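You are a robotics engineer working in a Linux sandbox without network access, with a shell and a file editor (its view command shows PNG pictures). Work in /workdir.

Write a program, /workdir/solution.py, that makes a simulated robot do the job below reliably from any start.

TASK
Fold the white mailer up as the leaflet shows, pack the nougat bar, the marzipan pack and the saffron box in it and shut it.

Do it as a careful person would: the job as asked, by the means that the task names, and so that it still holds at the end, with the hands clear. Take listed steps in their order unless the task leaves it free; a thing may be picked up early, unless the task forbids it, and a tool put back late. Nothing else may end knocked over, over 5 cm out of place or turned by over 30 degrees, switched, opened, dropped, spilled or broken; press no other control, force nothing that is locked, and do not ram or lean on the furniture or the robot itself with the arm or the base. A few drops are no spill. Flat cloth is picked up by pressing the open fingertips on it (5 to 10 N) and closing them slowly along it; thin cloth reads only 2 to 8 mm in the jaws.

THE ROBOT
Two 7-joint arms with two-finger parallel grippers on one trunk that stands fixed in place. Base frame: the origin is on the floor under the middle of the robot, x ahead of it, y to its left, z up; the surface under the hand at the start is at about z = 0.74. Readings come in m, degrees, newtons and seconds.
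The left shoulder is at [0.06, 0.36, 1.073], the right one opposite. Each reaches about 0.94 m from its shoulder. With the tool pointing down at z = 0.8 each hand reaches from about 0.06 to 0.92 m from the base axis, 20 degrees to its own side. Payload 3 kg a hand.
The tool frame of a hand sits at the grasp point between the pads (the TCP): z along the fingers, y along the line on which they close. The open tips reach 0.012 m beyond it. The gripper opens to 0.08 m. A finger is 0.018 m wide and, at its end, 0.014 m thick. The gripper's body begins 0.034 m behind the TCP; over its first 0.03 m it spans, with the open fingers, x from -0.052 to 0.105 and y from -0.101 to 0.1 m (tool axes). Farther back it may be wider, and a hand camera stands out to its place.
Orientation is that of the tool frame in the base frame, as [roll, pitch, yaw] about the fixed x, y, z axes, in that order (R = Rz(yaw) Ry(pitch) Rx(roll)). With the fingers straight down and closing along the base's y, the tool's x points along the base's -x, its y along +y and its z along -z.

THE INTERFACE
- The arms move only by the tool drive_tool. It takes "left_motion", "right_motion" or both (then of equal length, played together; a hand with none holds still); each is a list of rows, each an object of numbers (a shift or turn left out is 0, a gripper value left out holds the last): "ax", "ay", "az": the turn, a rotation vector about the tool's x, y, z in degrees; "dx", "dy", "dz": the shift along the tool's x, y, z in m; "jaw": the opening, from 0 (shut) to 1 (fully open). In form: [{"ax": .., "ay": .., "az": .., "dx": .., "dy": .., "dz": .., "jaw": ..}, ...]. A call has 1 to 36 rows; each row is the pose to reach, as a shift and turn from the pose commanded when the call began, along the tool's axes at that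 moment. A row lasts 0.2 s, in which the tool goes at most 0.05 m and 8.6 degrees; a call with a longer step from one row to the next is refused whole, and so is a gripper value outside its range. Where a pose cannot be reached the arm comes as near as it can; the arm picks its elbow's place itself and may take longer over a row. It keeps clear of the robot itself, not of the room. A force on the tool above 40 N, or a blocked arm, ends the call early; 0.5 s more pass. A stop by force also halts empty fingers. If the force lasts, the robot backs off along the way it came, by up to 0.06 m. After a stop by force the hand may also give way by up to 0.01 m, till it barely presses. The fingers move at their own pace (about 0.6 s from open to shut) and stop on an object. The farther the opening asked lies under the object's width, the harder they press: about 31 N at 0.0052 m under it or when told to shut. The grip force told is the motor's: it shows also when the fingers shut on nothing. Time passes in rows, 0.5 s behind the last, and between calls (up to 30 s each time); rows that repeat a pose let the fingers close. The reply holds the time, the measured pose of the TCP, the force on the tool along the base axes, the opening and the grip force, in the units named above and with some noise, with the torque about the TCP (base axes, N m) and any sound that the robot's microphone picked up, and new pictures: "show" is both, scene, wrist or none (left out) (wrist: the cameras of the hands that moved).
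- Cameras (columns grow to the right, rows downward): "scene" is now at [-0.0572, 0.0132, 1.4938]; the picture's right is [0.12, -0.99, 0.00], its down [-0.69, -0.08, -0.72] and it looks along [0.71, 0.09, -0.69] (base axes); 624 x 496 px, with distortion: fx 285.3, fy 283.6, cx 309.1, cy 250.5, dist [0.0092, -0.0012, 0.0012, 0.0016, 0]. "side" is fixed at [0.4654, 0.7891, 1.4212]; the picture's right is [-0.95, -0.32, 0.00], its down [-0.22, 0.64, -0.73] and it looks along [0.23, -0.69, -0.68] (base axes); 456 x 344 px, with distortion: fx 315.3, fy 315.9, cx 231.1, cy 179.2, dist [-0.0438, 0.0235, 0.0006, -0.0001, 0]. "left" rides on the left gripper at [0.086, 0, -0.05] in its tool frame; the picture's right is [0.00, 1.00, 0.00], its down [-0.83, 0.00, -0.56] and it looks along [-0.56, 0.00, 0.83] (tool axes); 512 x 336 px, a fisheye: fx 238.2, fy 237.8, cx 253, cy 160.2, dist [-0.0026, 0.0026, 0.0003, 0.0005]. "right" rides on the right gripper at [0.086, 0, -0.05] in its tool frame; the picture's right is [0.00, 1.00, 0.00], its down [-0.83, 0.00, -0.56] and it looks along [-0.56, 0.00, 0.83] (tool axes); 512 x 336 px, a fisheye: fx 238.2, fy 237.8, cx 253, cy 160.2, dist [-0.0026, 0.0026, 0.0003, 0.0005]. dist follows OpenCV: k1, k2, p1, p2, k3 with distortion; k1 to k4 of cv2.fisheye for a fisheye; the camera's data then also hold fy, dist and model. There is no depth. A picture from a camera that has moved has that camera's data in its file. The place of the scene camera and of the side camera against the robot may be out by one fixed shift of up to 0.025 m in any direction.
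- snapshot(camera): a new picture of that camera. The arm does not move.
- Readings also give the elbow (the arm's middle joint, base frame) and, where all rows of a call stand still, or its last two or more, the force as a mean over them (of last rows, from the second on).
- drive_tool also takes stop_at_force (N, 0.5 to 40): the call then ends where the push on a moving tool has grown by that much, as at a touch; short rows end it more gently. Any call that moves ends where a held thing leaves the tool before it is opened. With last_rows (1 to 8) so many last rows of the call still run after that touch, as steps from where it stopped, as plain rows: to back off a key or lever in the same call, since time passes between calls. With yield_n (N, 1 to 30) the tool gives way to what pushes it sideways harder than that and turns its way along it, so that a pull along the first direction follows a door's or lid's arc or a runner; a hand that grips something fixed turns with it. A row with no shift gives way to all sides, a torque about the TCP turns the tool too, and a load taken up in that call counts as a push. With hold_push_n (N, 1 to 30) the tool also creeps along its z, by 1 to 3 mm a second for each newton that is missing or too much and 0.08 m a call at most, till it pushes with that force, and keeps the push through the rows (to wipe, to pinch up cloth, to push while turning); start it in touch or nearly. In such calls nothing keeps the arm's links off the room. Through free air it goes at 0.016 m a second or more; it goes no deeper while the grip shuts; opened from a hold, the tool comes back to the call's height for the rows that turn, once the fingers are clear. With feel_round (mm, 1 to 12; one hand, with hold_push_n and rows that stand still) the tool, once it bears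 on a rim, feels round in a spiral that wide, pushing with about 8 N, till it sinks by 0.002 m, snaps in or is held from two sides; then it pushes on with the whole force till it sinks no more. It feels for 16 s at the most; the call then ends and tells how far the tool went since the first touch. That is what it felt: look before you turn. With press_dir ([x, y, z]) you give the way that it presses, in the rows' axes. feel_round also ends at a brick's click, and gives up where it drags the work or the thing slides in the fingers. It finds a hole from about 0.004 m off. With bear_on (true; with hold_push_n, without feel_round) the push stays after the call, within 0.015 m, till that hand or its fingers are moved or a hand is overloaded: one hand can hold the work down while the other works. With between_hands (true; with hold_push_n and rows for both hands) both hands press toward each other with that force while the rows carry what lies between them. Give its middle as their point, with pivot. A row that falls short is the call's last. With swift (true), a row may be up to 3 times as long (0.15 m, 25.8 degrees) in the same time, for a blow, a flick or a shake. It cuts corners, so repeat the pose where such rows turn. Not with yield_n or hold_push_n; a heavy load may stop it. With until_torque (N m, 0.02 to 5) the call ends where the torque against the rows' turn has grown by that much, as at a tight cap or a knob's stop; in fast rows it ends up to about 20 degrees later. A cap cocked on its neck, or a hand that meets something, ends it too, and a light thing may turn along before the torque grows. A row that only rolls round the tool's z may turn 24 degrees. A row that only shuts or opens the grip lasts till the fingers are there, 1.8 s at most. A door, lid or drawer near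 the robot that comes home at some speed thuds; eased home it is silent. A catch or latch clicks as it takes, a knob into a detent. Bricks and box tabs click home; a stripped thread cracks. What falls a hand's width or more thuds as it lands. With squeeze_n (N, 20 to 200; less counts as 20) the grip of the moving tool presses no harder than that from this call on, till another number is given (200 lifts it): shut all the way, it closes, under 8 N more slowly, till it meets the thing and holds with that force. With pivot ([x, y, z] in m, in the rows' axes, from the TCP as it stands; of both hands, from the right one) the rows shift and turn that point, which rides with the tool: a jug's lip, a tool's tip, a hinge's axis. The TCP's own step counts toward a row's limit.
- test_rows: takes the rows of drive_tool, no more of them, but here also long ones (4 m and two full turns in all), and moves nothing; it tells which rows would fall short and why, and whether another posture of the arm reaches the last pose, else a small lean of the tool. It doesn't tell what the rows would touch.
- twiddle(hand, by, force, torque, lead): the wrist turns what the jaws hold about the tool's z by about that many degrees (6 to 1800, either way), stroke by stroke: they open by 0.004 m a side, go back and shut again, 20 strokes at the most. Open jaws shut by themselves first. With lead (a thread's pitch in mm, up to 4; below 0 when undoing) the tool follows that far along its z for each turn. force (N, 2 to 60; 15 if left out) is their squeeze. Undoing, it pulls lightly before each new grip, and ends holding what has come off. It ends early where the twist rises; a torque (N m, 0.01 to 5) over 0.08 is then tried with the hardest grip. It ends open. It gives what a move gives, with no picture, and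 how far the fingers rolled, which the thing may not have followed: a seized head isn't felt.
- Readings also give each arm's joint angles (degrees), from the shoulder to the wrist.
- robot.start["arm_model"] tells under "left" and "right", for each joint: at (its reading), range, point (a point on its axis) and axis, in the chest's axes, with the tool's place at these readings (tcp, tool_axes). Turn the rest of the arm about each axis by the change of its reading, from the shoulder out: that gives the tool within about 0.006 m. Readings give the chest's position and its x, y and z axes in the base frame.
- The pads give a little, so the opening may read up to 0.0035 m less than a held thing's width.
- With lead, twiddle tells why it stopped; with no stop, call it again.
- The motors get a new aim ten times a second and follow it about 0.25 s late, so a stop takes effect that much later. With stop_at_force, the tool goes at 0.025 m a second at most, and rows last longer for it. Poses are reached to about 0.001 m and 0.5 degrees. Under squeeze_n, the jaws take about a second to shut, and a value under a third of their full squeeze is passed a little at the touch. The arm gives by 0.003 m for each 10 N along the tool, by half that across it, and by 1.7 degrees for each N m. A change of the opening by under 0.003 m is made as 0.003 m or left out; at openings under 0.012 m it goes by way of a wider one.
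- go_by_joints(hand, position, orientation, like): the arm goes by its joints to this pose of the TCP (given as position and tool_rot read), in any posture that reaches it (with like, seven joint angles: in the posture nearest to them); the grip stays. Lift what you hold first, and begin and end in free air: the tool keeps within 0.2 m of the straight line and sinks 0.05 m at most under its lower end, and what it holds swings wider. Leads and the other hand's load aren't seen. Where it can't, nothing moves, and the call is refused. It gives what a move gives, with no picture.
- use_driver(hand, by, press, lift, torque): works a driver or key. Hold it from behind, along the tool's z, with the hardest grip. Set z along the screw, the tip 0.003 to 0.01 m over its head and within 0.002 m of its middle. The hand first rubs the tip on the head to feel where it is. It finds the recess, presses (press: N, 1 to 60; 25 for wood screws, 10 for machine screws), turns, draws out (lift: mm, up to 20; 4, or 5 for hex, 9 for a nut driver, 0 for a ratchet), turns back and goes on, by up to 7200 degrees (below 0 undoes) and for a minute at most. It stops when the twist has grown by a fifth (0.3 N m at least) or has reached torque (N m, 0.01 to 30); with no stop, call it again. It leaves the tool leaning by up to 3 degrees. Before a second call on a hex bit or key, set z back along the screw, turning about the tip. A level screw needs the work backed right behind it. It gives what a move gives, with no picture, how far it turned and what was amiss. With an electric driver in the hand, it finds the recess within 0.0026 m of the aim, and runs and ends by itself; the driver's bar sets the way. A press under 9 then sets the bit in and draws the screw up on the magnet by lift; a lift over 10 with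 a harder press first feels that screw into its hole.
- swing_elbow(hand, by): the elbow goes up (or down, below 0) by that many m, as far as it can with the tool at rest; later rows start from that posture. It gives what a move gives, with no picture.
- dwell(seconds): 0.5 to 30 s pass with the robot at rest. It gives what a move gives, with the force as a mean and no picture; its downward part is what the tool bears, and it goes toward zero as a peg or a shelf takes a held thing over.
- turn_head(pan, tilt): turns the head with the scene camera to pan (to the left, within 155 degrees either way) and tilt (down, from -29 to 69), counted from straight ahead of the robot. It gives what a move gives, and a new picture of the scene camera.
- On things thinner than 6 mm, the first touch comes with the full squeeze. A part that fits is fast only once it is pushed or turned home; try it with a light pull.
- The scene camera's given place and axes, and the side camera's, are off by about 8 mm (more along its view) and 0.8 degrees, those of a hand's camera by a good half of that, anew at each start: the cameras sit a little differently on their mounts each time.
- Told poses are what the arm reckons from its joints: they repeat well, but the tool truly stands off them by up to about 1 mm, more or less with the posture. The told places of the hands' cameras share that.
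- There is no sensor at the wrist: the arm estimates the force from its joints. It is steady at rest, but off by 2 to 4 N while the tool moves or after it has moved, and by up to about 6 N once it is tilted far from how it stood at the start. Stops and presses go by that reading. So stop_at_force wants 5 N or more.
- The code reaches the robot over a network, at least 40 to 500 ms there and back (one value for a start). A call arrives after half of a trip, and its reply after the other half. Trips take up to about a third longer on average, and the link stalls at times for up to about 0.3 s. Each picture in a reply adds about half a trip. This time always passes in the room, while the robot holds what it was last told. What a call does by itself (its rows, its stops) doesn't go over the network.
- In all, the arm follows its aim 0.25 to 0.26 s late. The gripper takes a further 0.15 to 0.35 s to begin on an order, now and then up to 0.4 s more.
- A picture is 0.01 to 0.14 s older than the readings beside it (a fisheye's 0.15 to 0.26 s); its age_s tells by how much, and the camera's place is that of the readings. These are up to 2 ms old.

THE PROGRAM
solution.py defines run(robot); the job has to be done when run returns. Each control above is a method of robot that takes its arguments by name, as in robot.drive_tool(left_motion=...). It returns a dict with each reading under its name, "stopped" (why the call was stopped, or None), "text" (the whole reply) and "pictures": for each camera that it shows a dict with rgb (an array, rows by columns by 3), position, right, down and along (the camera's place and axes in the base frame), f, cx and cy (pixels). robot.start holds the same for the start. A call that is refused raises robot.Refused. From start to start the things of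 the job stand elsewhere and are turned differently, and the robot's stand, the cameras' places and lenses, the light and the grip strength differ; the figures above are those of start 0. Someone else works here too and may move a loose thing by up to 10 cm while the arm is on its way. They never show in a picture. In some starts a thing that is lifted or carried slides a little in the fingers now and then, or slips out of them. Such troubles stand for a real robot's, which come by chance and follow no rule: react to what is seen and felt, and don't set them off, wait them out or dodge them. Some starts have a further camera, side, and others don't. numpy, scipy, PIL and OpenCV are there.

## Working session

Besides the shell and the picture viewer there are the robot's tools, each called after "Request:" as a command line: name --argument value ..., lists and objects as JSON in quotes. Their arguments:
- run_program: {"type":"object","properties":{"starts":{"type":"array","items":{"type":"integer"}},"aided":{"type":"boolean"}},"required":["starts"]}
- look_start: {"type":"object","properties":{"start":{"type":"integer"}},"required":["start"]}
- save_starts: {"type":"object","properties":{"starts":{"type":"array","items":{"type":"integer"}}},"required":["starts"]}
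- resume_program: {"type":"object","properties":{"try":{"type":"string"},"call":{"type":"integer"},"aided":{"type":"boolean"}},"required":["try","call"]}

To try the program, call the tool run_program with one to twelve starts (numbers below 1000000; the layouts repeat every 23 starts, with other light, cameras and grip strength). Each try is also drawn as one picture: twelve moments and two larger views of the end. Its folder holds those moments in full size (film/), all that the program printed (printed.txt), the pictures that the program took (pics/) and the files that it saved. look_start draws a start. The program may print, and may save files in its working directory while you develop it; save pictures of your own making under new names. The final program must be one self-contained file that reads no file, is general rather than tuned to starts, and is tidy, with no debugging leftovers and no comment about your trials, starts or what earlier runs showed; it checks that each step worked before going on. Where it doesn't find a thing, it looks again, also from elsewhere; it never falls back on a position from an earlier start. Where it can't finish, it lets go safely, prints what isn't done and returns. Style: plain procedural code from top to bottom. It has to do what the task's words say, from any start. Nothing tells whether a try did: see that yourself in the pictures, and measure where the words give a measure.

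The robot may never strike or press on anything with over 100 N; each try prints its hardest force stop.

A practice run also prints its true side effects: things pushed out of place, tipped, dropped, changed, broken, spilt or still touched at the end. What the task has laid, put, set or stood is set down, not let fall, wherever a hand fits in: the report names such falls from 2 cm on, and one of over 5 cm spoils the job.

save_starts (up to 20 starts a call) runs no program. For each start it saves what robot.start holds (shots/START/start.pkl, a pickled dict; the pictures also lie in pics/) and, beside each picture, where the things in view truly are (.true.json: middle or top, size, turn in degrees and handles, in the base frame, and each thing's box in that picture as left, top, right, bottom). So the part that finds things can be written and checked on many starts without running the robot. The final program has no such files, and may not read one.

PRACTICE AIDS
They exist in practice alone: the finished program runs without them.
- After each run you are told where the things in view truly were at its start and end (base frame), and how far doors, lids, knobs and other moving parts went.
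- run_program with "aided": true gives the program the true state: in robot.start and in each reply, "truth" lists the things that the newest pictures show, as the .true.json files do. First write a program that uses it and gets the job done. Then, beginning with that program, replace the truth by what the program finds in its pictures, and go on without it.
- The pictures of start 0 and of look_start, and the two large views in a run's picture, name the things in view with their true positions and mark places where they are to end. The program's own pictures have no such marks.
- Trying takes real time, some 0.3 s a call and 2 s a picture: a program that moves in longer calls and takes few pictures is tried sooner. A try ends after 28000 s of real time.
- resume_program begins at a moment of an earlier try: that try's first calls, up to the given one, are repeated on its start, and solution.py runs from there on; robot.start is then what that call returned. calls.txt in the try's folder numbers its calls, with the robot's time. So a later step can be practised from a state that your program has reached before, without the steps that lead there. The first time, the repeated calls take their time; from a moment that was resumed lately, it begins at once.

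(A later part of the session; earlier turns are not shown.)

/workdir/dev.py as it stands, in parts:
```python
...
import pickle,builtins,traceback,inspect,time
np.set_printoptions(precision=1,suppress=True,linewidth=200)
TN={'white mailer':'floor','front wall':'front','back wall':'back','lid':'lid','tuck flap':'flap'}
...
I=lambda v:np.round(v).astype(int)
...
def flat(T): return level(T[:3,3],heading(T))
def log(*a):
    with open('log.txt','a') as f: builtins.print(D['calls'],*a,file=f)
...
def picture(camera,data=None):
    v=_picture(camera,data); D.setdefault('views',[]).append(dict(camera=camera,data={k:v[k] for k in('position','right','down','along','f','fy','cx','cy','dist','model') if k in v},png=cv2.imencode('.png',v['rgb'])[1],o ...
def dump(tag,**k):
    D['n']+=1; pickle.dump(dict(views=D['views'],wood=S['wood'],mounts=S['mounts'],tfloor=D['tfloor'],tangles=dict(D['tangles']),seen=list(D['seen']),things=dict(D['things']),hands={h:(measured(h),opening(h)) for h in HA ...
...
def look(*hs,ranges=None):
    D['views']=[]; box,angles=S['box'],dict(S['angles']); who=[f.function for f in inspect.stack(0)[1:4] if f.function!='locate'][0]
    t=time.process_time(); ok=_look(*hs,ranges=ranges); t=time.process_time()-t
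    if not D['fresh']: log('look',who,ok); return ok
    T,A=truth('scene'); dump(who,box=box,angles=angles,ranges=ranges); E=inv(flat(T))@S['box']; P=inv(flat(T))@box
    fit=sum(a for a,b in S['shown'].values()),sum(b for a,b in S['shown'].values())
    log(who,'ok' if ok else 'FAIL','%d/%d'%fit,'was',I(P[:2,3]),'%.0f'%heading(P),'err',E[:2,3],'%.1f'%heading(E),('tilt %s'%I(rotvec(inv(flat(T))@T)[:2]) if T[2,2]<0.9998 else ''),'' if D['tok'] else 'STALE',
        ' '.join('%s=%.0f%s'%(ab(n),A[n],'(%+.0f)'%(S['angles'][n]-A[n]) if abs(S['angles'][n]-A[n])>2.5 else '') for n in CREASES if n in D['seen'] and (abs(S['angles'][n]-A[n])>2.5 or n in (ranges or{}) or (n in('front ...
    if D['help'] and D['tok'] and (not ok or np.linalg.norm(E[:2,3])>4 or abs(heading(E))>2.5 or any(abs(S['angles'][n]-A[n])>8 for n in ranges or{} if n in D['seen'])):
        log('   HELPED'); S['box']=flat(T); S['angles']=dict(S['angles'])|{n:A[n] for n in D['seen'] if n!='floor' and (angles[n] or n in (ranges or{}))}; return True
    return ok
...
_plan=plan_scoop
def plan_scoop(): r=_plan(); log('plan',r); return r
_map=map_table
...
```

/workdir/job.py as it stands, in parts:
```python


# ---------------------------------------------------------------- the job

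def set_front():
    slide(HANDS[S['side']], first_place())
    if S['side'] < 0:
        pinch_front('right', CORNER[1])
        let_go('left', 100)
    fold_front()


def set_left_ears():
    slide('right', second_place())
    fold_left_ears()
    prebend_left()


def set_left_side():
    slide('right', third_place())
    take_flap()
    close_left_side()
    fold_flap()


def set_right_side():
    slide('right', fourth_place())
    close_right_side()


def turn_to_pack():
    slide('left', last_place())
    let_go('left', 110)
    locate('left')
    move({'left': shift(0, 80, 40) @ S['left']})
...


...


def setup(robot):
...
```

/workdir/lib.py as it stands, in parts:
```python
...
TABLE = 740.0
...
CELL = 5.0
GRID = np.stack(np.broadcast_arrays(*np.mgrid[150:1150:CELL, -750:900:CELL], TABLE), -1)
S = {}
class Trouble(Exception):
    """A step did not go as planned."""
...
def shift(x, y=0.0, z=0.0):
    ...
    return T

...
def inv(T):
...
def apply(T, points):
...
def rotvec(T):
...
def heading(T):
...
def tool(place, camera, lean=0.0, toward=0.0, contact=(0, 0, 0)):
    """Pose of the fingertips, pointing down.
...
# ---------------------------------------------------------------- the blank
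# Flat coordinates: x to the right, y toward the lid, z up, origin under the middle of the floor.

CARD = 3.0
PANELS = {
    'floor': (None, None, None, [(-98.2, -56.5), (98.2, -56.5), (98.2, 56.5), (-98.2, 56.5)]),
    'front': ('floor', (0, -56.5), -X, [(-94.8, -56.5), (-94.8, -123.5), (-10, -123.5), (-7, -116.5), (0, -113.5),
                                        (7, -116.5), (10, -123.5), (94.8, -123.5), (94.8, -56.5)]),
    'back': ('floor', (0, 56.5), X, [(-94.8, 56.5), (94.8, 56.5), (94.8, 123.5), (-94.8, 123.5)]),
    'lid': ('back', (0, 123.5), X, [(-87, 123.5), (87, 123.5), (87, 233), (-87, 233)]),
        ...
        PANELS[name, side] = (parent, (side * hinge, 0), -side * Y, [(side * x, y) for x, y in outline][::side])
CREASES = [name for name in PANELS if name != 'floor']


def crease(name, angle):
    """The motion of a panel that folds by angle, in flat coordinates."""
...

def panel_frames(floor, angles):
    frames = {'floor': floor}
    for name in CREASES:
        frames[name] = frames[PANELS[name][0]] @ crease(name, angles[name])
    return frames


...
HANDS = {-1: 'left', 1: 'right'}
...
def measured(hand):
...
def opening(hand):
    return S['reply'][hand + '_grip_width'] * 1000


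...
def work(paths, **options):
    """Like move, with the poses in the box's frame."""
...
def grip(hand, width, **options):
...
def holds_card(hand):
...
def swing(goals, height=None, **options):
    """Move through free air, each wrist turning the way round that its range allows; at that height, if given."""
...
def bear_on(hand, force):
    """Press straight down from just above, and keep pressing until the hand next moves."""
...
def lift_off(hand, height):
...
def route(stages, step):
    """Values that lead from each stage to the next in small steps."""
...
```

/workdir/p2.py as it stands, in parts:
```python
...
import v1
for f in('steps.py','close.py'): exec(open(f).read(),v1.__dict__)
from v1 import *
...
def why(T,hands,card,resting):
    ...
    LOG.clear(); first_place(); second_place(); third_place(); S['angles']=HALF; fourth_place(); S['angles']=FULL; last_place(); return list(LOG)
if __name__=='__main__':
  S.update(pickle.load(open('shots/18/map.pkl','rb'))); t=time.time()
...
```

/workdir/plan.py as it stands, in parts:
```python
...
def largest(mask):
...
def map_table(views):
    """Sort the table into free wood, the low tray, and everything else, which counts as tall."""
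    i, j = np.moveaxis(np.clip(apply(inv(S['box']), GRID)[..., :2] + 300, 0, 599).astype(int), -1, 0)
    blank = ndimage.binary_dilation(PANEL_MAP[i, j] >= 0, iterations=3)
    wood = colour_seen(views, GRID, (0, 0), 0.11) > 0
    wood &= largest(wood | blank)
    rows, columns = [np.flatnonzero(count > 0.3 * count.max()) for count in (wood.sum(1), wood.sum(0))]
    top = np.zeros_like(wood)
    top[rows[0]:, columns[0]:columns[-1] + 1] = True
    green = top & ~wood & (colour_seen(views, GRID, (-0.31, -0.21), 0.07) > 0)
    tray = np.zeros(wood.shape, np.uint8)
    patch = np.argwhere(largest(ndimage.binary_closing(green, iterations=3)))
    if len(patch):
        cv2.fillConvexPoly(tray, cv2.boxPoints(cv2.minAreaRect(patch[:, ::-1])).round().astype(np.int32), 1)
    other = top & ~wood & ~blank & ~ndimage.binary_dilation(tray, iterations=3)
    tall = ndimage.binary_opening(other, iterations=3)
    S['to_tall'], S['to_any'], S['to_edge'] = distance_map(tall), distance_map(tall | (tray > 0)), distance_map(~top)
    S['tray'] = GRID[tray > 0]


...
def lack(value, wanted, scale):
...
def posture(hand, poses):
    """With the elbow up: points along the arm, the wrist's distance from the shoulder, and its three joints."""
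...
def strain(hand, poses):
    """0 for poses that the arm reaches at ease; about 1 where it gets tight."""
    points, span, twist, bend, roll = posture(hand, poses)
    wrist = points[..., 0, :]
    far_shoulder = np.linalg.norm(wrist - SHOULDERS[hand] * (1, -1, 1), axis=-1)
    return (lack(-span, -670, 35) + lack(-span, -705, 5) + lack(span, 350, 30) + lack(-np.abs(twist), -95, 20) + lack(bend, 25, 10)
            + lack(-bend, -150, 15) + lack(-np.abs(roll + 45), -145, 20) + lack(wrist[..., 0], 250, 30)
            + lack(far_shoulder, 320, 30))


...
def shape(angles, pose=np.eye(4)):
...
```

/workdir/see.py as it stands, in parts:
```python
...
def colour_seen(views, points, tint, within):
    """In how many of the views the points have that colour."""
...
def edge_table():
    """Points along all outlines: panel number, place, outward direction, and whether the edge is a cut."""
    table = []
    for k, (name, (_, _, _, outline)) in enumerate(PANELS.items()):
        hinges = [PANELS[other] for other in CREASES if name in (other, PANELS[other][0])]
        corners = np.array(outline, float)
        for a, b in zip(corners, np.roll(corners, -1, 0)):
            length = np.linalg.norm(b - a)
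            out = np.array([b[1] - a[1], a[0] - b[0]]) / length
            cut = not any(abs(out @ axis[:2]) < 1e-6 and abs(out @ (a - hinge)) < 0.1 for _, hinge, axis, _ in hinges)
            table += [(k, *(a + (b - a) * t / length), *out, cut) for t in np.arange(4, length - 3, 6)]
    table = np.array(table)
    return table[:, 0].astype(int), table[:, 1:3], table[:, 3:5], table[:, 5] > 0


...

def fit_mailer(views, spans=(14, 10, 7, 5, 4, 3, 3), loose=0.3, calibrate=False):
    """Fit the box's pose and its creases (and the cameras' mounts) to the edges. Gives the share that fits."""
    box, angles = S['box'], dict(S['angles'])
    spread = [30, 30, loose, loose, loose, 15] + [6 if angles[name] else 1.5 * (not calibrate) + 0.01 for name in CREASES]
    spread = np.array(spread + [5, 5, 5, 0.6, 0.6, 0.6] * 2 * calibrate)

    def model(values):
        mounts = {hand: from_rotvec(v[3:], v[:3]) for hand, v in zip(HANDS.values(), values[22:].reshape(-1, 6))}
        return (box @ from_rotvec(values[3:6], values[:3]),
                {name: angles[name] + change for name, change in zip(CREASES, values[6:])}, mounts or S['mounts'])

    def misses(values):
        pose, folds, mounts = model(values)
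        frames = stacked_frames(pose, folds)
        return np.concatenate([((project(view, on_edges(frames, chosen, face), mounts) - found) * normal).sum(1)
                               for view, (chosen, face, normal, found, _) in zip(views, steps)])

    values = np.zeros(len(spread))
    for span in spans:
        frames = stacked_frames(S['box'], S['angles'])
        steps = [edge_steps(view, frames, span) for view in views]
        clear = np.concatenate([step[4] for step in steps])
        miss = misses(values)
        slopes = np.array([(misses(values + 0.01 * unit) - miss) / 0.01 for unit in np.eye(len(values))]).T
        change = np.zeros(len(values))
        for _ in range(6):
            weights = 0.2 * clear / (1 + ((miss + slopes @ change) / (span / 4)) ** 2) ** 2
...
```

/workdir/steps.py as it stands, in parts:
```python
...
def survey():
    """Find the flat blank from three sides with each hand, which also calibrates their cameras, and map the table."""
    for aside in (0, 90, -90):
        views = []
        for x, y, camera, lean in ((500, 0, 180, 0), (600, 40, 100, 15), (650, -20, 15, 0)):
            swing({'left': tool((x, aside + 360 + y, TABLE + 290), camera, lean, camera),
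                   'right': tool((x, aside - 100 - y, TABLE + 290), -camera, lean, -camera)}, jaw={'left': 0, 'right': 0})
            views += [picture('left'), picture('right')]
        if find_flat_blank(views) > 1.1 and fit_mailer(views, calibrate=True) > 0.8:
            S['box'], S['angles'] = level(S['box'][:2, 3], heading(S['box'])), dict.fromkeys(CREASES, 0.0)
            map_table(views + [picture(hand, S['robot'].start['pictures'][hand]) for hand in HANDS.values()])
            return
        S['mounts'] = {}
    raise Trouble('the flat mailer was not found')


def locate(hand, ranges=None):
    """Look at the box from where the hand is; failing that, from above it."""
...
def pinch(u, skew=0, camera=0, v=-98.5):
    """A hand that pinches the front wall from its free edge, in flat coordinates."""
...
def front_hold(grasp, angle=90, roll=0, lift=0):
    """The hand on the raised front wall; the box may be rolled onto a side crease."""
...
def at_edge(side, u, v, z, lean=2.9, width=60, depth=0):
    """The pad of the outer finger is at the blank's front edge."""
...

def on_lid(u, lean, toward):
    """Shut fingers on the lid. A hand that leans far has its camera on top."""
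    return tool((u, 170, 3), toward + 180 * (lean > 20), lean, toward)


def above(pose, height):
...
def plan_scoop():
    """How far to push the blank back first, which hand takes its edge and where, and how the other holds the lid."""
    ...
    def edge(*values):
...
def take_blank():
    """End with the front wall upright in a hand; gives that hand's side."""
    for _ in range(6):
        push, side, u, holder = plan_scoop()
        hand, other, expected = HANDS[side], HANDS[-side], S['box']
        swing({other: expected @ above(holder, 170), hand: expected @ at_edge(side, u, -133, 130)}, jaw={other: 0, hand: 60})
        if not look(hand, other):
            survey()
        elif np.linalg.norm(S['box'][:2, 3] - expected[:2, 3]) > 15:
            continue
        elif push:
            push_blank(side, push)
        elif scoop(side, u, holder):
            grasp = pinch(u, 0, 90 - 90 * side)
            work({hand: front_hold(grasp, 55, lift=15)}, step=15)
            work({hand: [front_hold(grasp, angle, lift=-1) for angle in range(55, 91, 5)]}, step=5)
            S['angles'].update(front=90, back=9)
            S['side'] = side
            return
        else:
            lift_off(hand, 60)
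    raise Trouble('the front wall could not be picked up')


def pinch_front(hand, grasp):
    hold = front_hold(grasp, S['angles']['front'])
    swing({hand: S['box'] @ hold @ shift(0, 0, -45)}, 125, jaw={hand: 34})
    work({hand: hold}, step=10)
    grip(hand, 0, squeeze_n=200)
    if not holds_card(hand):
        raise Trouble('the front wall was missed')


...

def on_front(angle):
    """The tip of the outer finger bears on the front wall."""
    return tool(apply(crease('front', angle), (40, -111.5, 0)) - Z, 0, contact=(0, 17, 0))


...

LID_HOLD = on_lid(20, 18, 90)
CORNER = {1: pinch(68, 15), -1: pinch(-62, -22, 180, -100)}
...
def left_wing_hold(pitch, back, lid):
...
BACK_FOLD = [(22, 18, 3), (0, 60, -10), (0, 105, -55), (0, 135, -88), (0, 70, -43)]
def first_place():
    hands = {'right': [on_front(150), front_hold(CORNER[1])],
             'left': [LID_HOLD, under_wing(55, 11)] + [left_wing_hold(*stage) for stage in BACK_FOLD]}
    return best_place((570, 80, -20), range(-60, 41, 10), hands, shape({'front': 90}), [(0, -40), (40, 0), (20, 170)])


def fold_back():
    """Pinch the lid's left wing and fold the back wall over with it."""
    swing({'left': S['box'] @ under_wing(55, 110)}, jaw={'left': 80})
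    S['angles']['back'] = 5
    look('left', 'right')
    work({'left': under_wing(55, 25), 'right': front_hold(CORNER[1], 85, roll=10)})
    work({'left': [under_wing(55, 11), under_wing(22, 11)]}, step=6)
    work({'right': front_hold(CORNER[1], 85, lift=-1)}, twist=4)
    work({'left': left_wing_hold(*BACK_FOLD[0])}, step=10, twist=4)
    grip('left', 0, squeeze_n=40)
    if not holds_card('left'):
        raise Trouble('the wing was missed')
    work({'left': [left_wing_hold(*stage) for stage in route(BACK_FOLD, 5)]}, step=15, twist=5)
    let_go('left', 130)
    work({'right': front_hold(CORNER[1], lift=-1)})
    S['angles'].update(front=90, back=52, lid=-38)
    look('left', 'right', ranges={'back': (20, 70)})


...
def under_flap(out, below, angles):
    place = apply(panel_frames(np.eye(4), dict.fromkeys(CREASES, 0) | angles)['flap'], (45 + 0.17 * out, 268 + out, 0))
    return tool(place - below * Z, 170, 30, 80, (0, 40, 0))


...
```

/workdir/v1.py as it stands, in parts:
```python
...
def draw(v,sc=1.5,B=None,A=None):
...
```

```bash
cd /workdir; python3 - <<'E'
s=open('lib.py').read()
s=s.replace("'floor': (None, None, None, [","'floor': (None, (0, 56.5), -X, [")
s=s.replace("CREASES = [name for name in PANELS if name != 'floor']\n","FLAT = dict.fromkeys(PANELS, 0.0)\n")
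s=s.replace('''def panel_frames(floor, angles):
    frames = {'floor': floor}
    for name in CREASES:
        frames[name] = frames[PANELS[name][0]] @ crease(name, angles[name])
''','''def panel_frames(box, angles):
    frames = {}
    for name, (parent, *_) in PANELS.items():
        frames[name] = frames.get(parent, box) @ crease(name, angles.get(name, 0))
''')
s=s.replace("# Flat coordinates: x to the right, y toward the lid, z up, origin under the middle of the floor.\n","# Flat coordinates: x to the right, y toward the lid, z up, origin under the middle of the floor.\n# Each panel: parent, a point of its hinge, the hinge's axis, outline. The floor may rock on its back edge.\n")
open('lib.py','w').write(s)
s=open('see.py').read()
s=s.replace("for other in CREASES","for other in PANELS")
s=s.replace("def fit_mailer(views, spans=(14, 10, 7, 5, 4, 3, 3), loose=0.3, calibrate=False):","def fit_mailer(views, calibrate=False):")
s=s.replace("[30, 30, loose, loose, loose, 15] + [6 if angles[name] else 1.5 * (not calibrate) + 0.01 for name in CREASES]","[30, 30, 0.3, 0.3, 0.3, 15] + [6 if angles[name] else 0.01 if calibrate else 1.5 for name in PANELS]")
s=s.replace("values[22:]","values[6 + len(PANELS):]").replace("zip(CREASES, values[6:])","zip(PANELS, values[6:])").replace("for span in spans:","for span in (14, 10, 7, 5, 4, 3, 3):")
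open('see.py','w').write(s)
s=open('plan.py').read()
s=s.replace("dict.fromkeys(CREASES, 0) | angles","angles"); open('plan.py','w').write(s)
s=open('job.py').read()
s=s.replace("dict.fromkeys(CREASES, 0.0)","dict(FLAT)"); open('job.py','w').write(s)
s=open('steps.py').read()
s=s.replace("dict.fromkeys(CREASES, 0) | angles","angles").replace("dict.fromkeys(CREASES, 0.0)","dict(FLAT)")
s=s.replace("S['angles'].update(front=90, back=9)","S['angles'].update(floor=3, front=86, back=10)")
s=s.replace('''    hold = front_hold(grasp, S['angles']['front'])
    swing''','''    hold = panel_frames(np.eye(4), S['angles'])['front'] @ grasp
    swing''')
a=s.index('def on_front'); b=s.index('LID_HOLD = ')
s=s[:a]+'''def on_front(v, z):
    """The lower edge of the outer finger's pad."""
    return tool((40, v, z), 0, contact=(0, 17, 0))


def fold_front():
    """Press the front wall far over, so that it springs back to upright, and pinch it near its right end."""
    swing({'left': S['box'] @ above(LID_HOLD, 150)}, 150)
    look('left', 'right')
    work({'left': above(LID_HOLD, 37)})
    work({'left': above(LID_HOLD, 9)}, step=10)
    bear_on('left', 24)
    grip('right', 34)
    way = [on_front(v, z) for v, z in ((-62, 52), (-39, 54), (2, 48))]
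    work({'right': way}, step=8)
    height = 31.0
    for _ in range(4):
        work({'right': [on_front(10, height)] * 3}, step=2)
        excess = measured('right')[2, 3] - TABLE - 33.5
        if excess < 0.5:
            break
        height -= min(excess, 5)
    else:
        raise Trouble('the front wall does not fold')
    work({'right': way[::-1] + [on_front(-72, 60), on_front(-72, 95)]}, step=8)
    work({'right': tool((68, -90, 130), 0)})
    S['angles'].update({'floor': 4, 'front': 89, 'back': 4, ('front ear', -1): -18, ('front ear', 1): -18})
    locate('right')
    pinch_front('right', CORNER[1])
    lift_off('left', 110)
    work({'right': front_hold(CORNER[1], lift=-1)}, step=5)
    S['angles'].update(floor=0, front=89, back=4)


'''+s[b:]
s=s.replace("[on_front(150), front","[on_front(10, 30), front").replace("    S['angles']['back'] = 5\n","")
open('steps.py','w').write(s)
s=open('dev.py').read()
s=s.replace("TN={","CREASES=[n for n in PANELS if n!='floor']\nTN={")
s=s.replace("E=inv(flat(T))@S['box']; P=inv(flat(T))@box","rock=-rotvec(inv(flat(T))@T)[0]; L=flat(T@crease('floor',-max(rock,0))); E=inv(L)@S['box']; P=inv(L)@box")
s=s.replace("('tilt %s'%I(rotvec(inv(flat(T))@T)[:2]) if T[2,2]<0.9998 else '')","('tilt %s est %.0f'%(I(rotvec(inv(flat(T))@T)[:2]),S['angles']['floor']) if T[2,2]<0.9998 or abs(S['angles']['floor'])>1.5 else '')")
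s=s.replace("S['box']=flat(T); S['angles']=dict(S['angles'])|{","S['box']=L; S['angles']=dict(S['angles'])|{'floor':rock*(rock>1.5)}|{")
s=s.replace("log('plan',r)","log('plan',*r[:3],-r[3][:3,2])")
open('dev.py','w').write(s)
for f in('v1.py','p2.py','col.py'):
    s=open(f).read(); s=s.replace("CREASES","PANELS") if f!='col.py' else s.replace("np.set_printoptions","CREASES=[n for n in PANELS if n!='floor']\nnp.set_printoptions",1); open(f,'w').write(s)
E
grep -n CREASES lib.py see.py plan.py steps.py close.py job.py; cat > v2.py <<'E'
# v2.py RUN N... : replay looks, draw overlay (top: estimate, bottom: truth)
from v1 import *
import v1,glob
def load(f):
    P=pickle.load(open(f,'rb')); V=[]; S.update(wood=P['wood'],mounts=P['mounts'])
    for v in P['views']:
        S['reply']={v['camera']+'_grip_width':v['opening']/1000}; V.append(picture(v['camera'],dict(v['data'],rgb=cv2.imdecode(v['png'],1))))
    return P,V
def replay(f):
    P,V=load(f); n=len(set(v['camera'] for v in V)); V=V[-n:]
    S.update(box=P['box'],angles=FLAT|P['angles']); it=iter(V); pic=v1.picture; v1.picture=lambda h:next(it)
    ok=look(*[v['camera'] for v in V],ranges=P['ranges']); v1.picture=pic; return P,V,ok
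if __name__=='__main__':
  rows=[]
  for n in sys.argv[2:]:
    f=glob.glob('runs/%s*/look_%02d_*'%(sys.argv[1],int(n)))[0]; P,V,ok=replay(f); E=inv(P['tfloor'])@S['box']
    print(f,ok,E[:2,3],'%.1f'%heading(E),{k:v for k,v in S['shown'].items() if v[1]})
    r=[draw(v,1.4) for v in V]; rows.append(np.hstack(r+[0*r[0]]*(2-len(r))))
  cv2.imwrite('m.png',np.vstack(rows))
E
ls runs/086*/ | grep look; python3 v2.py 086 6 8
```

```text
look_01_survey.pkl
look_02_take_blank.pkl
look_03_fold_front.pkl
look_04_fold_front.pkl
look_05_fold_front.pkl
look_06_fold_front.pkl
look_07_fold_back.pkl
look_08_fold_back.pkl
runs/086_start25/look_06_fold_front.pkl True [-1.6 -0.5] -0.0 {'floor': (np.int64(24), np.int64(24)), 'lid': (np.int64(2), np.int64(3)), 'flap': (np.int64(5), np.int64(23)), ('back ear', -1): (np.int64(8), np.int64(8)), ('wing', -1): (np.int64(25), np.int64(25)), ('back ear', 1): (np.int64(15), np.int64(15)), ('outer', 1): (np.int64(10), np.int64(15)), ('inner', 1): (np.int64(2), np.int64(2)), ('wing', 1): (np.int64(8), np.int64(8))}
runs/086_start25/look_08_fold_back.pkl True [-2.7  1.3] -1.0 {'front': (np.int64(6), np.int64(27)), 'flap': (np.int64(4), np.int64(4)), ('outer', -1): (np.int64(0), np.int64(1)), ('wing', -1): (np.int64(14), np.int64(14)), ('front ear', 1): (np.int64(16), np.int64(30)), ('outer', 1): (np.int64(16), np.int64(18)), ('inner', 1): (np.int64(10), np.int64(10))}
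```

View /workdir/m.png

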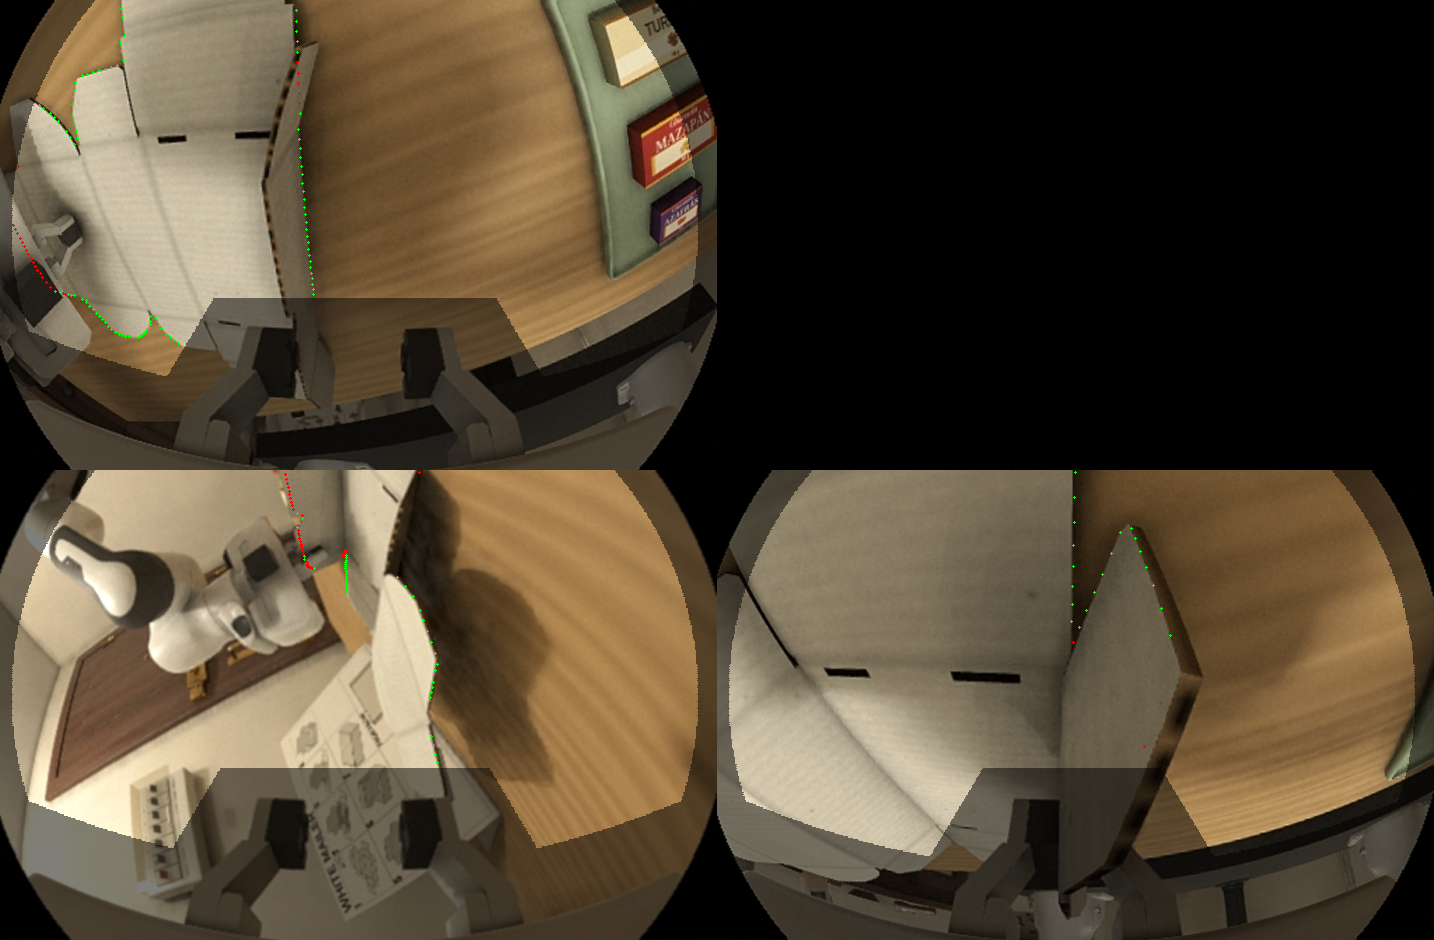

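```bash
cd /workdir; python3 - <<'E'
s=open('steps.py').read()
s=s.replace('''    if not holds_card('left'):
        raise Trouble('the wing was missed')
    work({'left': [left_wing_hold(*stage) for stage in route(BACK_FOLD, 5)]}, step=15, twist=5)
''','''    if holds_card('left'):
        work({'left': [left_wing_hold(*stage) for stage in route(BACK_FOLD, 5)]}, step=15, twist=5)
    if not holds_card('left'):
        raise Trouble('the wing was missed')
''')
s=s.replace("    look('left', 'right', ranges={'back': (20, 70)})\n","")
open('steps.py','w').write(s)
E
./mk "last='set_left_side',verbose=('fold_front',)"; cat > lg <<'E'
#!/bin/bash
for r in "$@"; do for d in /workdir/runs/$r*; do echo "== ${d##*/}"; cut -c1-${W:-175} $d/log.txt; done; done
E
chmod +x lg
```

```text
(no output)
```

Request:
run_program --starts '[25,3]' --aided true

```text
start 25: the program ran to its end; ended at 85 s after 60 calls; force stops 0; side effects: parcel front is still touched; parcel lid is still touched; picture: runs/087_start25/film.png
truly, at the start (base frame, m): white mailer middle [0.589, 0.194, 0.741], turned -89.0 degrees; nougat bar middle [0.673, -0.262, 0.754], turned -85.0 degrees; white mailer inside top [0.593, 0.194, 0.743], turned -89.0 degrees; marzipan pack middle [0.588, -0.269, 0.755], turned -85.0 degrees; saffron box middle [0.503, -0.277, 0.754], turned -85.0 degrees; white mailer front wall middle [0.5, 0.192, 0.741], turned to 0.0 degrees (shut 90.0, open 0.0); white mailer left front ear middle [0.498, 0.313, 0.741], turned to -0.0 degrees (shut 90.0, open 0.0); white mailer left outer wall middle [0.587, 0.326, 0.741], turned to -0.0 degrees (shut 90.0, open 0.0); white mailer left wall top middle [0.586, 0.363, 0.741], turned to 0.0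 degrees (shut 90.0, open 0.0); white mailer back wall middle [0.68, 0.196, 0.741], turned to -0.0 degrees (shut 90.0, open 0.0); white mailer right front ear middle [0.503, 0.072, 0.741], turned to -0.0 degrees (shut 90.0, open 0.0); white mailer left back ear middle [0.676, 0.316, 0.741], turned to 0.0 degrees (shut 90.0, open 0.0); white mailer right outer wall middle [0.592, 0.062, 0.741], turned to -0.0 degrees (shut 90.0, open 0.0); white mailer left inner wall middle [0.585, 0.399, 0.741], turned to 0.0 degrees (shut 90.0, open 0.0); white mailer right back ear middle [0.681, 0.076, 0.741], turned to 0.0 degrees (shut 90.0, open 0.0); white mailer right wall top middle [0.593, 0.026, 0.741], turned to 0.0 degrees (shut 90.0, open 0.0)
truly, at the end (base frame, m): white mailer middle [0.639, 0.08, 0.746], turned -30.0 degrees; nougat bar middle [0.673, -0.262, 0.754], turned -85.0 degrees; white mailer inside top [0.641, 0.084, 0.747], turned -30.0 degrees; marzipan pack middle [0.588, -0.269, 0.755], turned -85.0 degrees; saffron box middle [0.503, -0.277, 0.754], turned -85.0 degrees; white mailer lid middle [0.729, 0.234, 0.741], turned to 0.0 degrees (shut 90.0, open 0.0); white mailer front wall middle [0.624, 0.055, 0.769], turned to 140.3 degrees (shut 90.0, open 0.0); white mailer back wall middle [0.684, 0.158, 0.742], turned to 4.1 degrees (shut 90.0, open 0.0); white mailer right front ear middle [0.725, -0.009, 0.773], turned to -12.5 degrees (shut 90.0, open 0.0); white mailer right lid wing middle [0.825, 0.177, 0.742], turned to 0.3 degrees (shut 90.0, open 0.0); white mailer tuck flap middle [0.772, 0.307, 0.742], turned to 1.2 degrees (shut 90.0, open 0.0); white mailer right outer wall middle [0.753, 0.013, 0.746], turned to 0.6 degrees (shut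 90.0, open 0.0); white mailer right back ear middle [0.787, 0.096, 0.742], turned to 0.3 degrees (shut 90.0, open 0.0); white mailer left lid wing middle [0.632, 0.29, 0.742], turned to 0.1 degrees (shut 90.0, open 0.0); white mailer right wall top middle [0.784, -0.005, 0.746], turned to -0.0 degrees (shut 90.0, open 0.0); white mailer left back ear middle [0.58, 0.217, 0.742], turned to 0.0 degrees (shut 90.0, open 0.0)
truly, parts that move: white mailer front wall turns from 90 (shut) to 0 (open) degrees: 0 at the start, 0 to 150 on the way, 140.3 at the end; white mailer left front ear turns from 90 (shut) to 0 (open) degrees: -0 at the start, -0 to -0 on the way, 0 at the end; white mailer left outer wall turns from 90 (shut) to 0 (open) degrees: -0 at the start, -0 to -0 on the way, -0 at the end; white mailer left wall top turns from 90 (shut) to 0 (open) degrees: 0 at the start, 0 to 0 on the way, 0 at the end; white mailer back wall turns from 90 (shut) to 0 (open) degrees: -0 at the start, -0 to 31.6 on the way, 4.1 at the end; white mailer right front ear turns from 90 (shut) to 0 (open) degrees: -0 at the start, -31.5 to -0 on the way, -12.5 at the end; white mailer left back ear turns from 90 (shut) to 0 (open) degrees: 0 at the start, 0 to 0 on the way, 0 at the end; white mailer right outer wall turns from 90 (shut) to 0 (open) degrees: -0 at the start, -0 to 1.3 on the way, 0.6 at the end

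start 3: the program ran to its end; ended at 19 s after 18 calls; force stops 0; side effects: none; picture: runs/087_start3/film.png
truly, at the start (base frame, m): white mailer middle [0.572, 0.283, 0.741], turned -124.0 degrees; nougat bar middle [0.518, -0.031, 0.754], turned 44.0 degrees; white mailer inside top [0.575, 0.281, 0.743], turned -124.0 degrees; marzipan pack middle [0.577, -0.092, 0.755], turned 44.0 degrees; saffron box middle [0.637, -0.153, 0.754], turned 44.0 degrees; goods tray middle [0.577, -0.092, 0.746], turned 44.0 degrees; white mailer front wall middle [0.497, 0.333, 0.741], turned to 0.0 degrees (shut 90.0, open 0.0); white mailer left front ear middle [0.565, 0.432, 0.741], turned to -0.0 degrees (shut 90.0, open 0.0); white mailer left outer wall middle [0.645, 0.393, 0.741], turned to -0.0 degrees (shut 90.0, open 0.0); white mailer left wall top middle [0.665, 0.424, 0.741], turned to 0.0 degrees (shut 90.0, open 0.0); white mailer back wall middle [0.647, 0.233, 0.741], turned to -0.0 degrees (shut 90.0, open 0.0); white mailer left back ear middle [0.712, 0.334, 0.741], turned to 0.0 degrees (shut 90.0, open 0.0); white mailer left inner wall middle [0.685, 0.454, 0.741], turned to 0.0 degrees (shut 90.0, open 0.0); white mailer right front ear middle [0.432, 0.232, 0.741], turned to -0.0 degrees (shut 90.0, open 0.0); white mailer right outer wall middle [0.499, 0.173, 0.741], turned to -0.0 degrees (shut 90.0, open 0.0); white mailer right lid wing middle [0.659, 0.091, 0.741], turned to 0.0 degrees (shut 90.0, open 0.0)
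truly, at the end (base frame, m): white mailer middle [0.572, 0.283, 0.741], turned -124.0 degrees; nougat bar middle [0.518, -0.031, 0.754], turned 44.0 degrees; white mailer inside top [0.575, 0.281, 0.743], turned -124.0 degrees; marzipan pack middle [0.577, -0.092, 0.755], turned 44.0 degrees; saffron box middle [0.637, -0.153, 0.754], turned 44.0 degrees; white mailer lid middle [0.72, 0.184, 0.741], turned to -0.0 degrees (shut 90.0, open 0.0); white mailer left front ear middle [0.565, 0.432, 0.741], turned to -0.0 degrees (shut 90.0, open 0.0); white mailer front wall middle [0.497, 0.333, 0.741], turned to 0.0 degrees (shut 90.0, open 0.0); white mailer left lid wing middle [0.782, 0.277, 0.741], turned to 0.0 degrees (shut 90.0, open 0.0); white mailer back wall middle [0.647, 0.233, 0.741], turned to -0.0 degrees (shut 90.0, open 0.0); white mailer tuck flap middle [0.791, 0.137, 0.741], turned to -0.0 degrees (shut 90.0, open 0.0); white mailer left outer wall middle [0.645, 0.393, 0.741], turned to -0.0 degrees (shut 90.0, open 0.0); white mailer left back ear middle [0.712, 0.334, 0.741], turned to 0.0 degrees (shut 90.0, open 0.0); white mailer left wall top middle [0.665, 0.424, 0.741], turned to 0.0 degrees (shut 90.0, open 0.0); white mailer right lid wing middle [0.659, 0.091, 0.741], turned to 0.0 degrees (shut 90.0, open 0.0); white mailer left inner wall middle [0.685, 0.454, 0.741], turned to 0.0 degrees (shut 90.0, open 0.0)
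truly, parts that move: white mailer front wall turns from 90 (shut) to 0 (open) degrees: 0 at the start, 0 to 0 on the way, 0 at the end; white mailer left front ear turns from 90 (shut) to 0 (open) degrees: -0 at the start, -0 to -0 on the way, -0 at the end; white mailer left outer wall turns from 90 (shut) to 0 (open) degrees: -0 at the start, -0 to -0 on the way, -0 at the end; white mailer left wall top turns from 90 (shut) to 0 (open) degrees: 0 at the start, 0 to 0 on the way, 0 at the end; white mailer back wall turns from 90 (shut) to 0 (open) degrees: -0 at the start, -0 to -0 on the way, -0 at the end; white mailer left back ear turns from 90 (shut) to 0 (open) degrees: 0 at the start, 0 to 0 on the way, 0 at the end; white mailer left inner wall turns from 90 (shut) to 0 (open) degrees: 0 at the start, 0 to 0 on the way, 0 at the end; white mailer right front ear turns from 90 (shut) to 0 (open) degrees: -0 at the start, -0 to -0 on the way, -0 at the end
```

```bash
cd /workdir; ./lg 087
```

```text
== 087_start25
9 survey [590 194] -89 err [-0.  -0.4] -0.1 [ 1.5  1.1  0.7  0.3 -0.1  0.3] [ 3.3  0.3  1.4 -0.4 -0.  -0.2]
9 plan 0 1 70 [-0.6  0.   0.8]
13 take_blank ok 257/293 was [0 0] -0 err [-0.5  1.6] -0.1    
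28 slide [630  68] -30
32   . l[ 21 171 154] F[1 0 0] w0 r[ 70 -56  43] F[1 1 1] w3 box [1 1 4] [-4  0  0] | FW=85 BW=9 L=2
35 fold_front ok 209/233 was [-1 -1] -0 err [ 0.2 -0.5] -0.2 tilt [-4  0] est 4  FW=85 
38   . l[ 19 170  41] F[1 0 1] w0 r[ 69 -56  43] F[1 2 1] w3 box [0 1 4] [-4  0  0] | FW=85 BW=9 L=2
41   . l[ 19 170  12] F[-1 -1  0] w0 r[ 69 -56  43] F[1 1 1] w3 box [0 1 4] [-4  0  0] | FW=85 BW=6
44   . l[ 19 170   6] F[-12  -5  23] w0 r[ 69 -57  44] F[3 2 2] w3 box [0 1 4] [-4  0  0] | FW=84 BW=4
47   . l[ 19 170   6] F[-12  -5  24] w0 r[ 69 -57  42] F[2 0 1] w34 box [ 0  1 10] [-10   0   0] | FW=56 BW=9
50   . l[ 21 179   6] F[-5  9 24] w0 r[42 16 52] F[  3 -14   9] w36 box [ 0 16 17] [-17   0   0] | FW=140 BW=17 rFE=-5
53   . l[ 21 179   6] F[-4 10 23] w0 r[43 22 35] F[  0 -22  12] w37 box [ 0 14  5] [-5  0  0] | FW=149 BW=5 rFE=-26
56   . l[ 21 179   6] F[-5 10 24] w0 r[43 23 33] F[  2 -17  10] w36 box [ 0 14  3] [-3  0  0] | FW=150 BW=3 rFE=-32
57 TROUBLE in set_front right hand out of reach, approached as far as the arm can: row 3 (row 3: the arm would meet the other arm; short by 0.004 m and 0.0 degrees)
60 end l[ 22 179   6] F[-5  9 24] w0 r[40 20 44] F[ 0 -2  2] w35 box [ 0 14  4] [-4  0  0] | FW=140 BW=4 rFE=-12
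== 087_start3
9 survey [572 283] -124 err [ 0.6 -0.3] 0.1 [-1.5  7.4  1.3  0.  -0.1 -0. ] [ 4.8  4.5  1.4 -0.   0.3  0.5]
9 plan 0 -1 -70 [ 0.6 -0.   0.8]
13 take_blank ok 236/287 was [1 0] 0 err [-1.3  2.2] -0.1    
15 TROUBLE in take_blank right hand out of reach, approached as far as the arm can: row 6 (row 6: the arm is stretched; short by 0.005 m and 0.0 degrees)
18 end l[ -70 -103    4] F[-2 -1  0] w60 r[-37 169  24] F[-1  3  1] w0 box [ 1 -2  0] [0 0 0] | 
```

```bash
cd /workdir; tail -3 runs/087_start3/moves.txt | cut -c1-200; cat > k7.py <<'E'
from p2 import *
import glob
def mymin(o,key=None):
    o=sorted(o,key=key); L.extend(o); return o[0]
M=pickle.load(open(glob.glob('runs/%s*/mark_take_blank.pkl'%sys.argv[1])[0],'rb')); S.update(M['S']); L=[]; v1.min=mymin; plan_scoop(); del v1.min
for c,push,side,u,H in L[:int(sys.argv[2])]:
    n=-H[:3,2]; T=S['box']@shift(0,push)
    hands={HANDS[-side]:[H],HANDS[side]:[at_edge(side,u,-150,0),at_edge(side,u,-135,9.5,30,80),at_edge(side,u,-78,104),at_edge(side,u,-51,138,38,0,20),front_hold(pinch(u,0,90-90*side),55)]}
    print('c%.1f push%d side%d u%d lean%.0f az%.0f '%(c,push,side,u,np.degrees(np.arccos(n[2])),np.degrees(np.arctan2(n[1],n[0])))+why(T,hands,np.zeros((1,3)),[(u,-135),(u,170)]),posture(HANDS[-side],T@above(H,21))[1].round())
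E
python3 k7.py 087_start3 8
```

```text
10 swing/take_blank l[ -70 -104  132] F[-2 -1 -2] w60 r[-40 170 172] F[-1  2  0] w0 [   4    5   -8  146    5   28 -133] [  24   66   29   54  -22   31 -192] 
14 scoop/take_blank l[ -71 -102   11] F[-2 -2 -1] w60 r[-39 170  40] F[0 3 2] w0 [   0   25   -3  142   16   11 -141] [  29   86   29   35  -22   29 -197] 
15 scoop/take_blank l[ -70 -103    4] F[-2 -1  0] w60 r[-37 169  24] F[-1  3  1] w0 [   0   27   -2  142   16   10 -141] [  32   93   29   23  -18   33 -201] 
c20.1 push0 side-1 u-70 lean35 az-0 tall5 r0:15.8(sp723 tw19 be30 ro-210 x593 f629) l1:2.9(sp408 tw-107 be18 ro129 x452 f840) gap175 718.0
c22.2 push0 side-1 u-40 lean35 az-0 tall-15 r0:15.8(sp723 tw19 be30 ro-210 x593 f629) l0:3.6(sp357 tw-16 be6 ro-140 x400 f807) gap175 718.0
c67.5 push30 side-1 u40 lean18 az0 tall-35 l3:5.5(sp401 tw-118 be13 ro-223 x432 f714) gap175 687.0
c68.1 push30 side-1 u40 lean35 az40 tall-35 r0:0.9(sp703 tw45 be47 ro87 x642 f697) l3:5.5(sp401 tw-118 be13 ro-223 x432 f714) gap175 699.0
c68.9 push30 side-1 u40 lean35 az-0 tall-35 r0:1.7(sp662 tw55 be13 ro110 x563 f610) l3:5.5(sp401 tw-118 be13 ro-223 x432 f714) gap175 657.0
c73.8 push30 side-1 u40 lean18 az40 tall-35 r0:6.7(sp716 tw19 be56 ro-72 x643 f679) l3:5.5(sp401 tw-118 be13 ro-223 x432 f714) gap175 713.0
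c111.8 push0 side-1 u-70 lean18 az0 tall5 r0:107.5(sp755 tw7 be50 ro-20 x629 f635) l1:2.9(sp408 tw-107 be18 ro129 x452 f840) gap175 752.0
c113.8 push0 side-1 u-40 lean18 az0 tall-15 r0:107.5(sp755 tw7 be50 ro-20 x629 f635) l0:3.6(sp357 tw-16 be6 ro-140 x400 f807) gap175 752.0
```

```bash
cd /workdir; cat > m1.py <<'E'
# m1.py RUN... : survey maps
from p2 import *
import glob
def draw_map(T=None,extra=()):
    im=np.full(GRID.shape[:2]+(3,),200,np.uint8); im[S['to_edge']<0]=90; im[S['to_any']<0]=(0,160,0); im[S['to_tall']<0]=(0,0,160)
    for pts,c in [(shape({}),(255,255,255))]+list(extra):
        i,j=np.clip(((apply(S['box'] if T is None else T,pts)-GRID[0,0])/CELL).round().astype(int)[:,:2],0,(199,329)).T; im[i,j]=c
    return im[180:0:-1,300:60:-1]
if __name__=='__main__':
  ims=[]
  for r in sys.argv[1:]:
    for f in sorted(glob.glob('runs/%s*/mark_take_blank.pkl'%r)):
        S.update(pickle.load(open(f,'rb'))['S']); im=draw_map().copy(); cv2.putText(im,f.split('/')[1][4:],(2,175),0,0.4,(255,255,0)); ims.append(im)
  ims+=[0*ims[0]]*(-len(ims)%4*(len(ims)>4)); cv2.imwrite('m.png',np.vstack([np.hstack(ims[k:k+4]) for k in range(0,len(ims),4)]))
E
python3 m1.py 087; python3 - <<'E'
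import pickle,cv2,numpy as np
P=pickle.load(open('/workdir/runs/087_start3/look_01_survey.pkl','rb'))
V=[cv2.resize(cv2.imdecode(v['png'],1)[:,:,::-1],None,fx=.47,fy=.47,interpolation=cv2.INTER_AREA)[:,:240] for v in P['views']]
m=cv2.imread('/workdir/m.png'); im=np.vstack([np.hstack(V[0::2]),np.hstack(V[1::2])]); m=np.pad(m,((0,0),(0,im.shape[1]-m.shape[1]),(0,0)))
cv2.imwrite('/workdir/m.png',np.vstack([m,im]))
E
```

```text
(no output)
```

View /workdir/m.png

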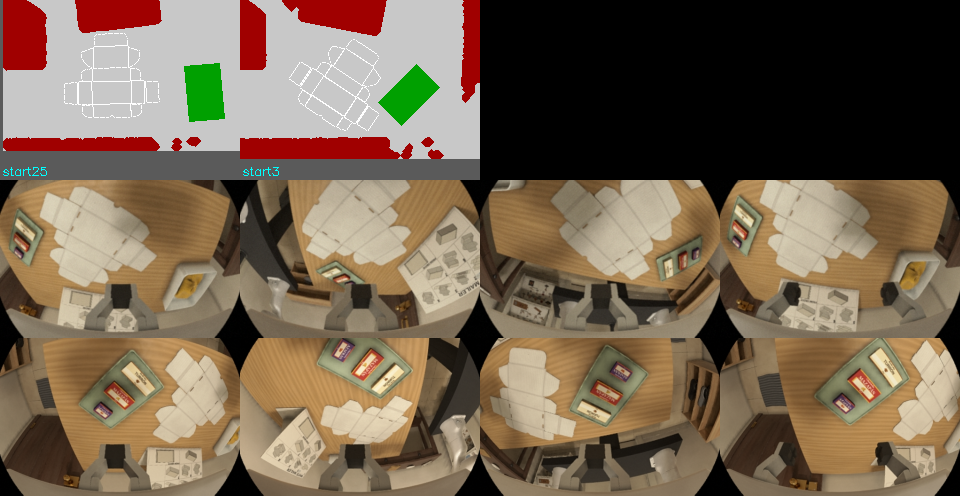

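```bash
cd /workdir; python3 - <<'E'
s=open('plan.py').read()
a=s.index("    wood = colour_seen"); b=s.index("    top = np.zeros_like")
s=s[:a]+'''    votes = colour_seen(views, GRID, (0, 0), 0.11)
    sure = largest((votes > 0.7 * colour_seen(views, GRID, (0, 0), np.inf)) | blank)
    rows, columns = [np.flatnonzero(count > 0.35 * count.max()) for count in (sure.sum(1), sure.sum(0))]
    wood = (votes > 0) & largest((votes > 0) | blank)
'''+s[b:]
open('plan.py','w').write(s)
s=open('steps.py').read()
s=s.replace('''def on_lid(u, lean, toward):''','''def on_lid(u, lean, toward, v=170):''').replace("tool((u, 170, 3), toward","tool((u, v, 3), toward").replace("on_lid(20, 18, 90)","on_lid(30, 18, 90, 195)")
s=s.replace("((-62, 52), (-39, 54), (2, 48))","((-62, 54), (-39, 56), (-9, 56))").replace("height = 31.0","height = 28.0").replace("on_front(10, height)","on_front(5, height)").replace("TABLE - 33.5","TABLE - 31").replace("on_front(10, 30)","on_front(5, 30)")
open('steps.py','w').write(s)
s=open('plan.py').read()
s=s.replace("lack(-span, -705, 5)","lack(-span, -700, 3)"); open('plan.py','w').write(s)
E
cat > m2.py <<'E'
# m2.py RUN... : redo survey maps from saved pictures
from m1 import *
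from v2 import load
import os
ims=[]
for r in sys.argv[1:]:
    for f in sorted(glob.glob('runs/%s*/look_01_survey.pkl'%r)):
        P,V=load(f); S['box']=P['box']; map_table(V); n=int(f.split('start')[1].split('/')[0]); os.makedirs('maps',exist_ok=True)
        pickle.dump({k:S[k] for k in('box','to_tall','to_any','to_edge','tray')},open('maps/%d.pkl'%(n%23),'wb'))
        im=draw_map().copy(); cv2.putText(im,'%d/%d'%(n,n%23),(2,175),0,0.4,(255,255,0)); ims.append(im)
ims+=[0*ims[0]]*(-len(ims)%5*(len(ims)>5)); cv2.imwrite('m.png',np.vstack([np.hstack(ims[k:k+5]) for k in range(0,len(ims),5)]))
E
python3 m2.py 085 086 087; sed -i "s/^M=pickle.load.*S.update(M\['S'\]);/S.update(pickle.load(open('maps\/%s.pkl'%sys.argv[1],'rb')));/" k7.py; python3 k7.py 3 5
```

```text
c8.1 push0 side-1 u40 lean18 az0 l0:6.8(sp316 tw-65 be2 ro-185 x398 f701) gap175 677.0
c8.4 push0 side-1 u40 lean35 az40 l0:6.8(sp316 tw-65 be2 ro-185 x398 f701) gap175 688.0
c10.2 push0 side-1 u40 lean35 az-0 r0:2.1(sp652 tw62 be11 ro105 x539 f578) l0:6.8(sp316 tw-65 be2 ro-185 x398 f701) gap175 647.0
c12.3 push0 side-1 u40 lean18 az40 r0:4.3(sp705 tw20 be50 ro-72 x618 f650) l0:6.8(sp316 tw-65 be2 ro-185 x398 f701) gap175 702.0
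c12.4 push0 side-1 u70 lean18 az0 l0:11.0(sp304 tw-125 be2 ro120 x463 f713) gap175 677.0
```

View /workdir/m.png

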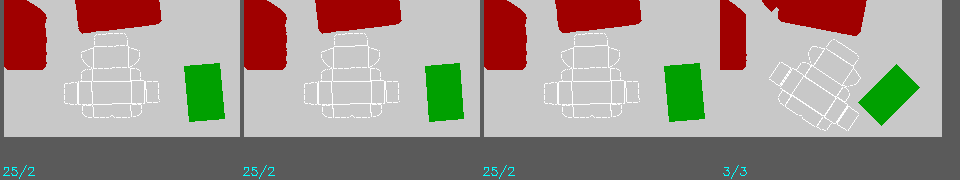

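```bash
cd /workdir; ./mk "last='set_left_side',verbose=('fold_front',)"
```

```text
(no output)
```

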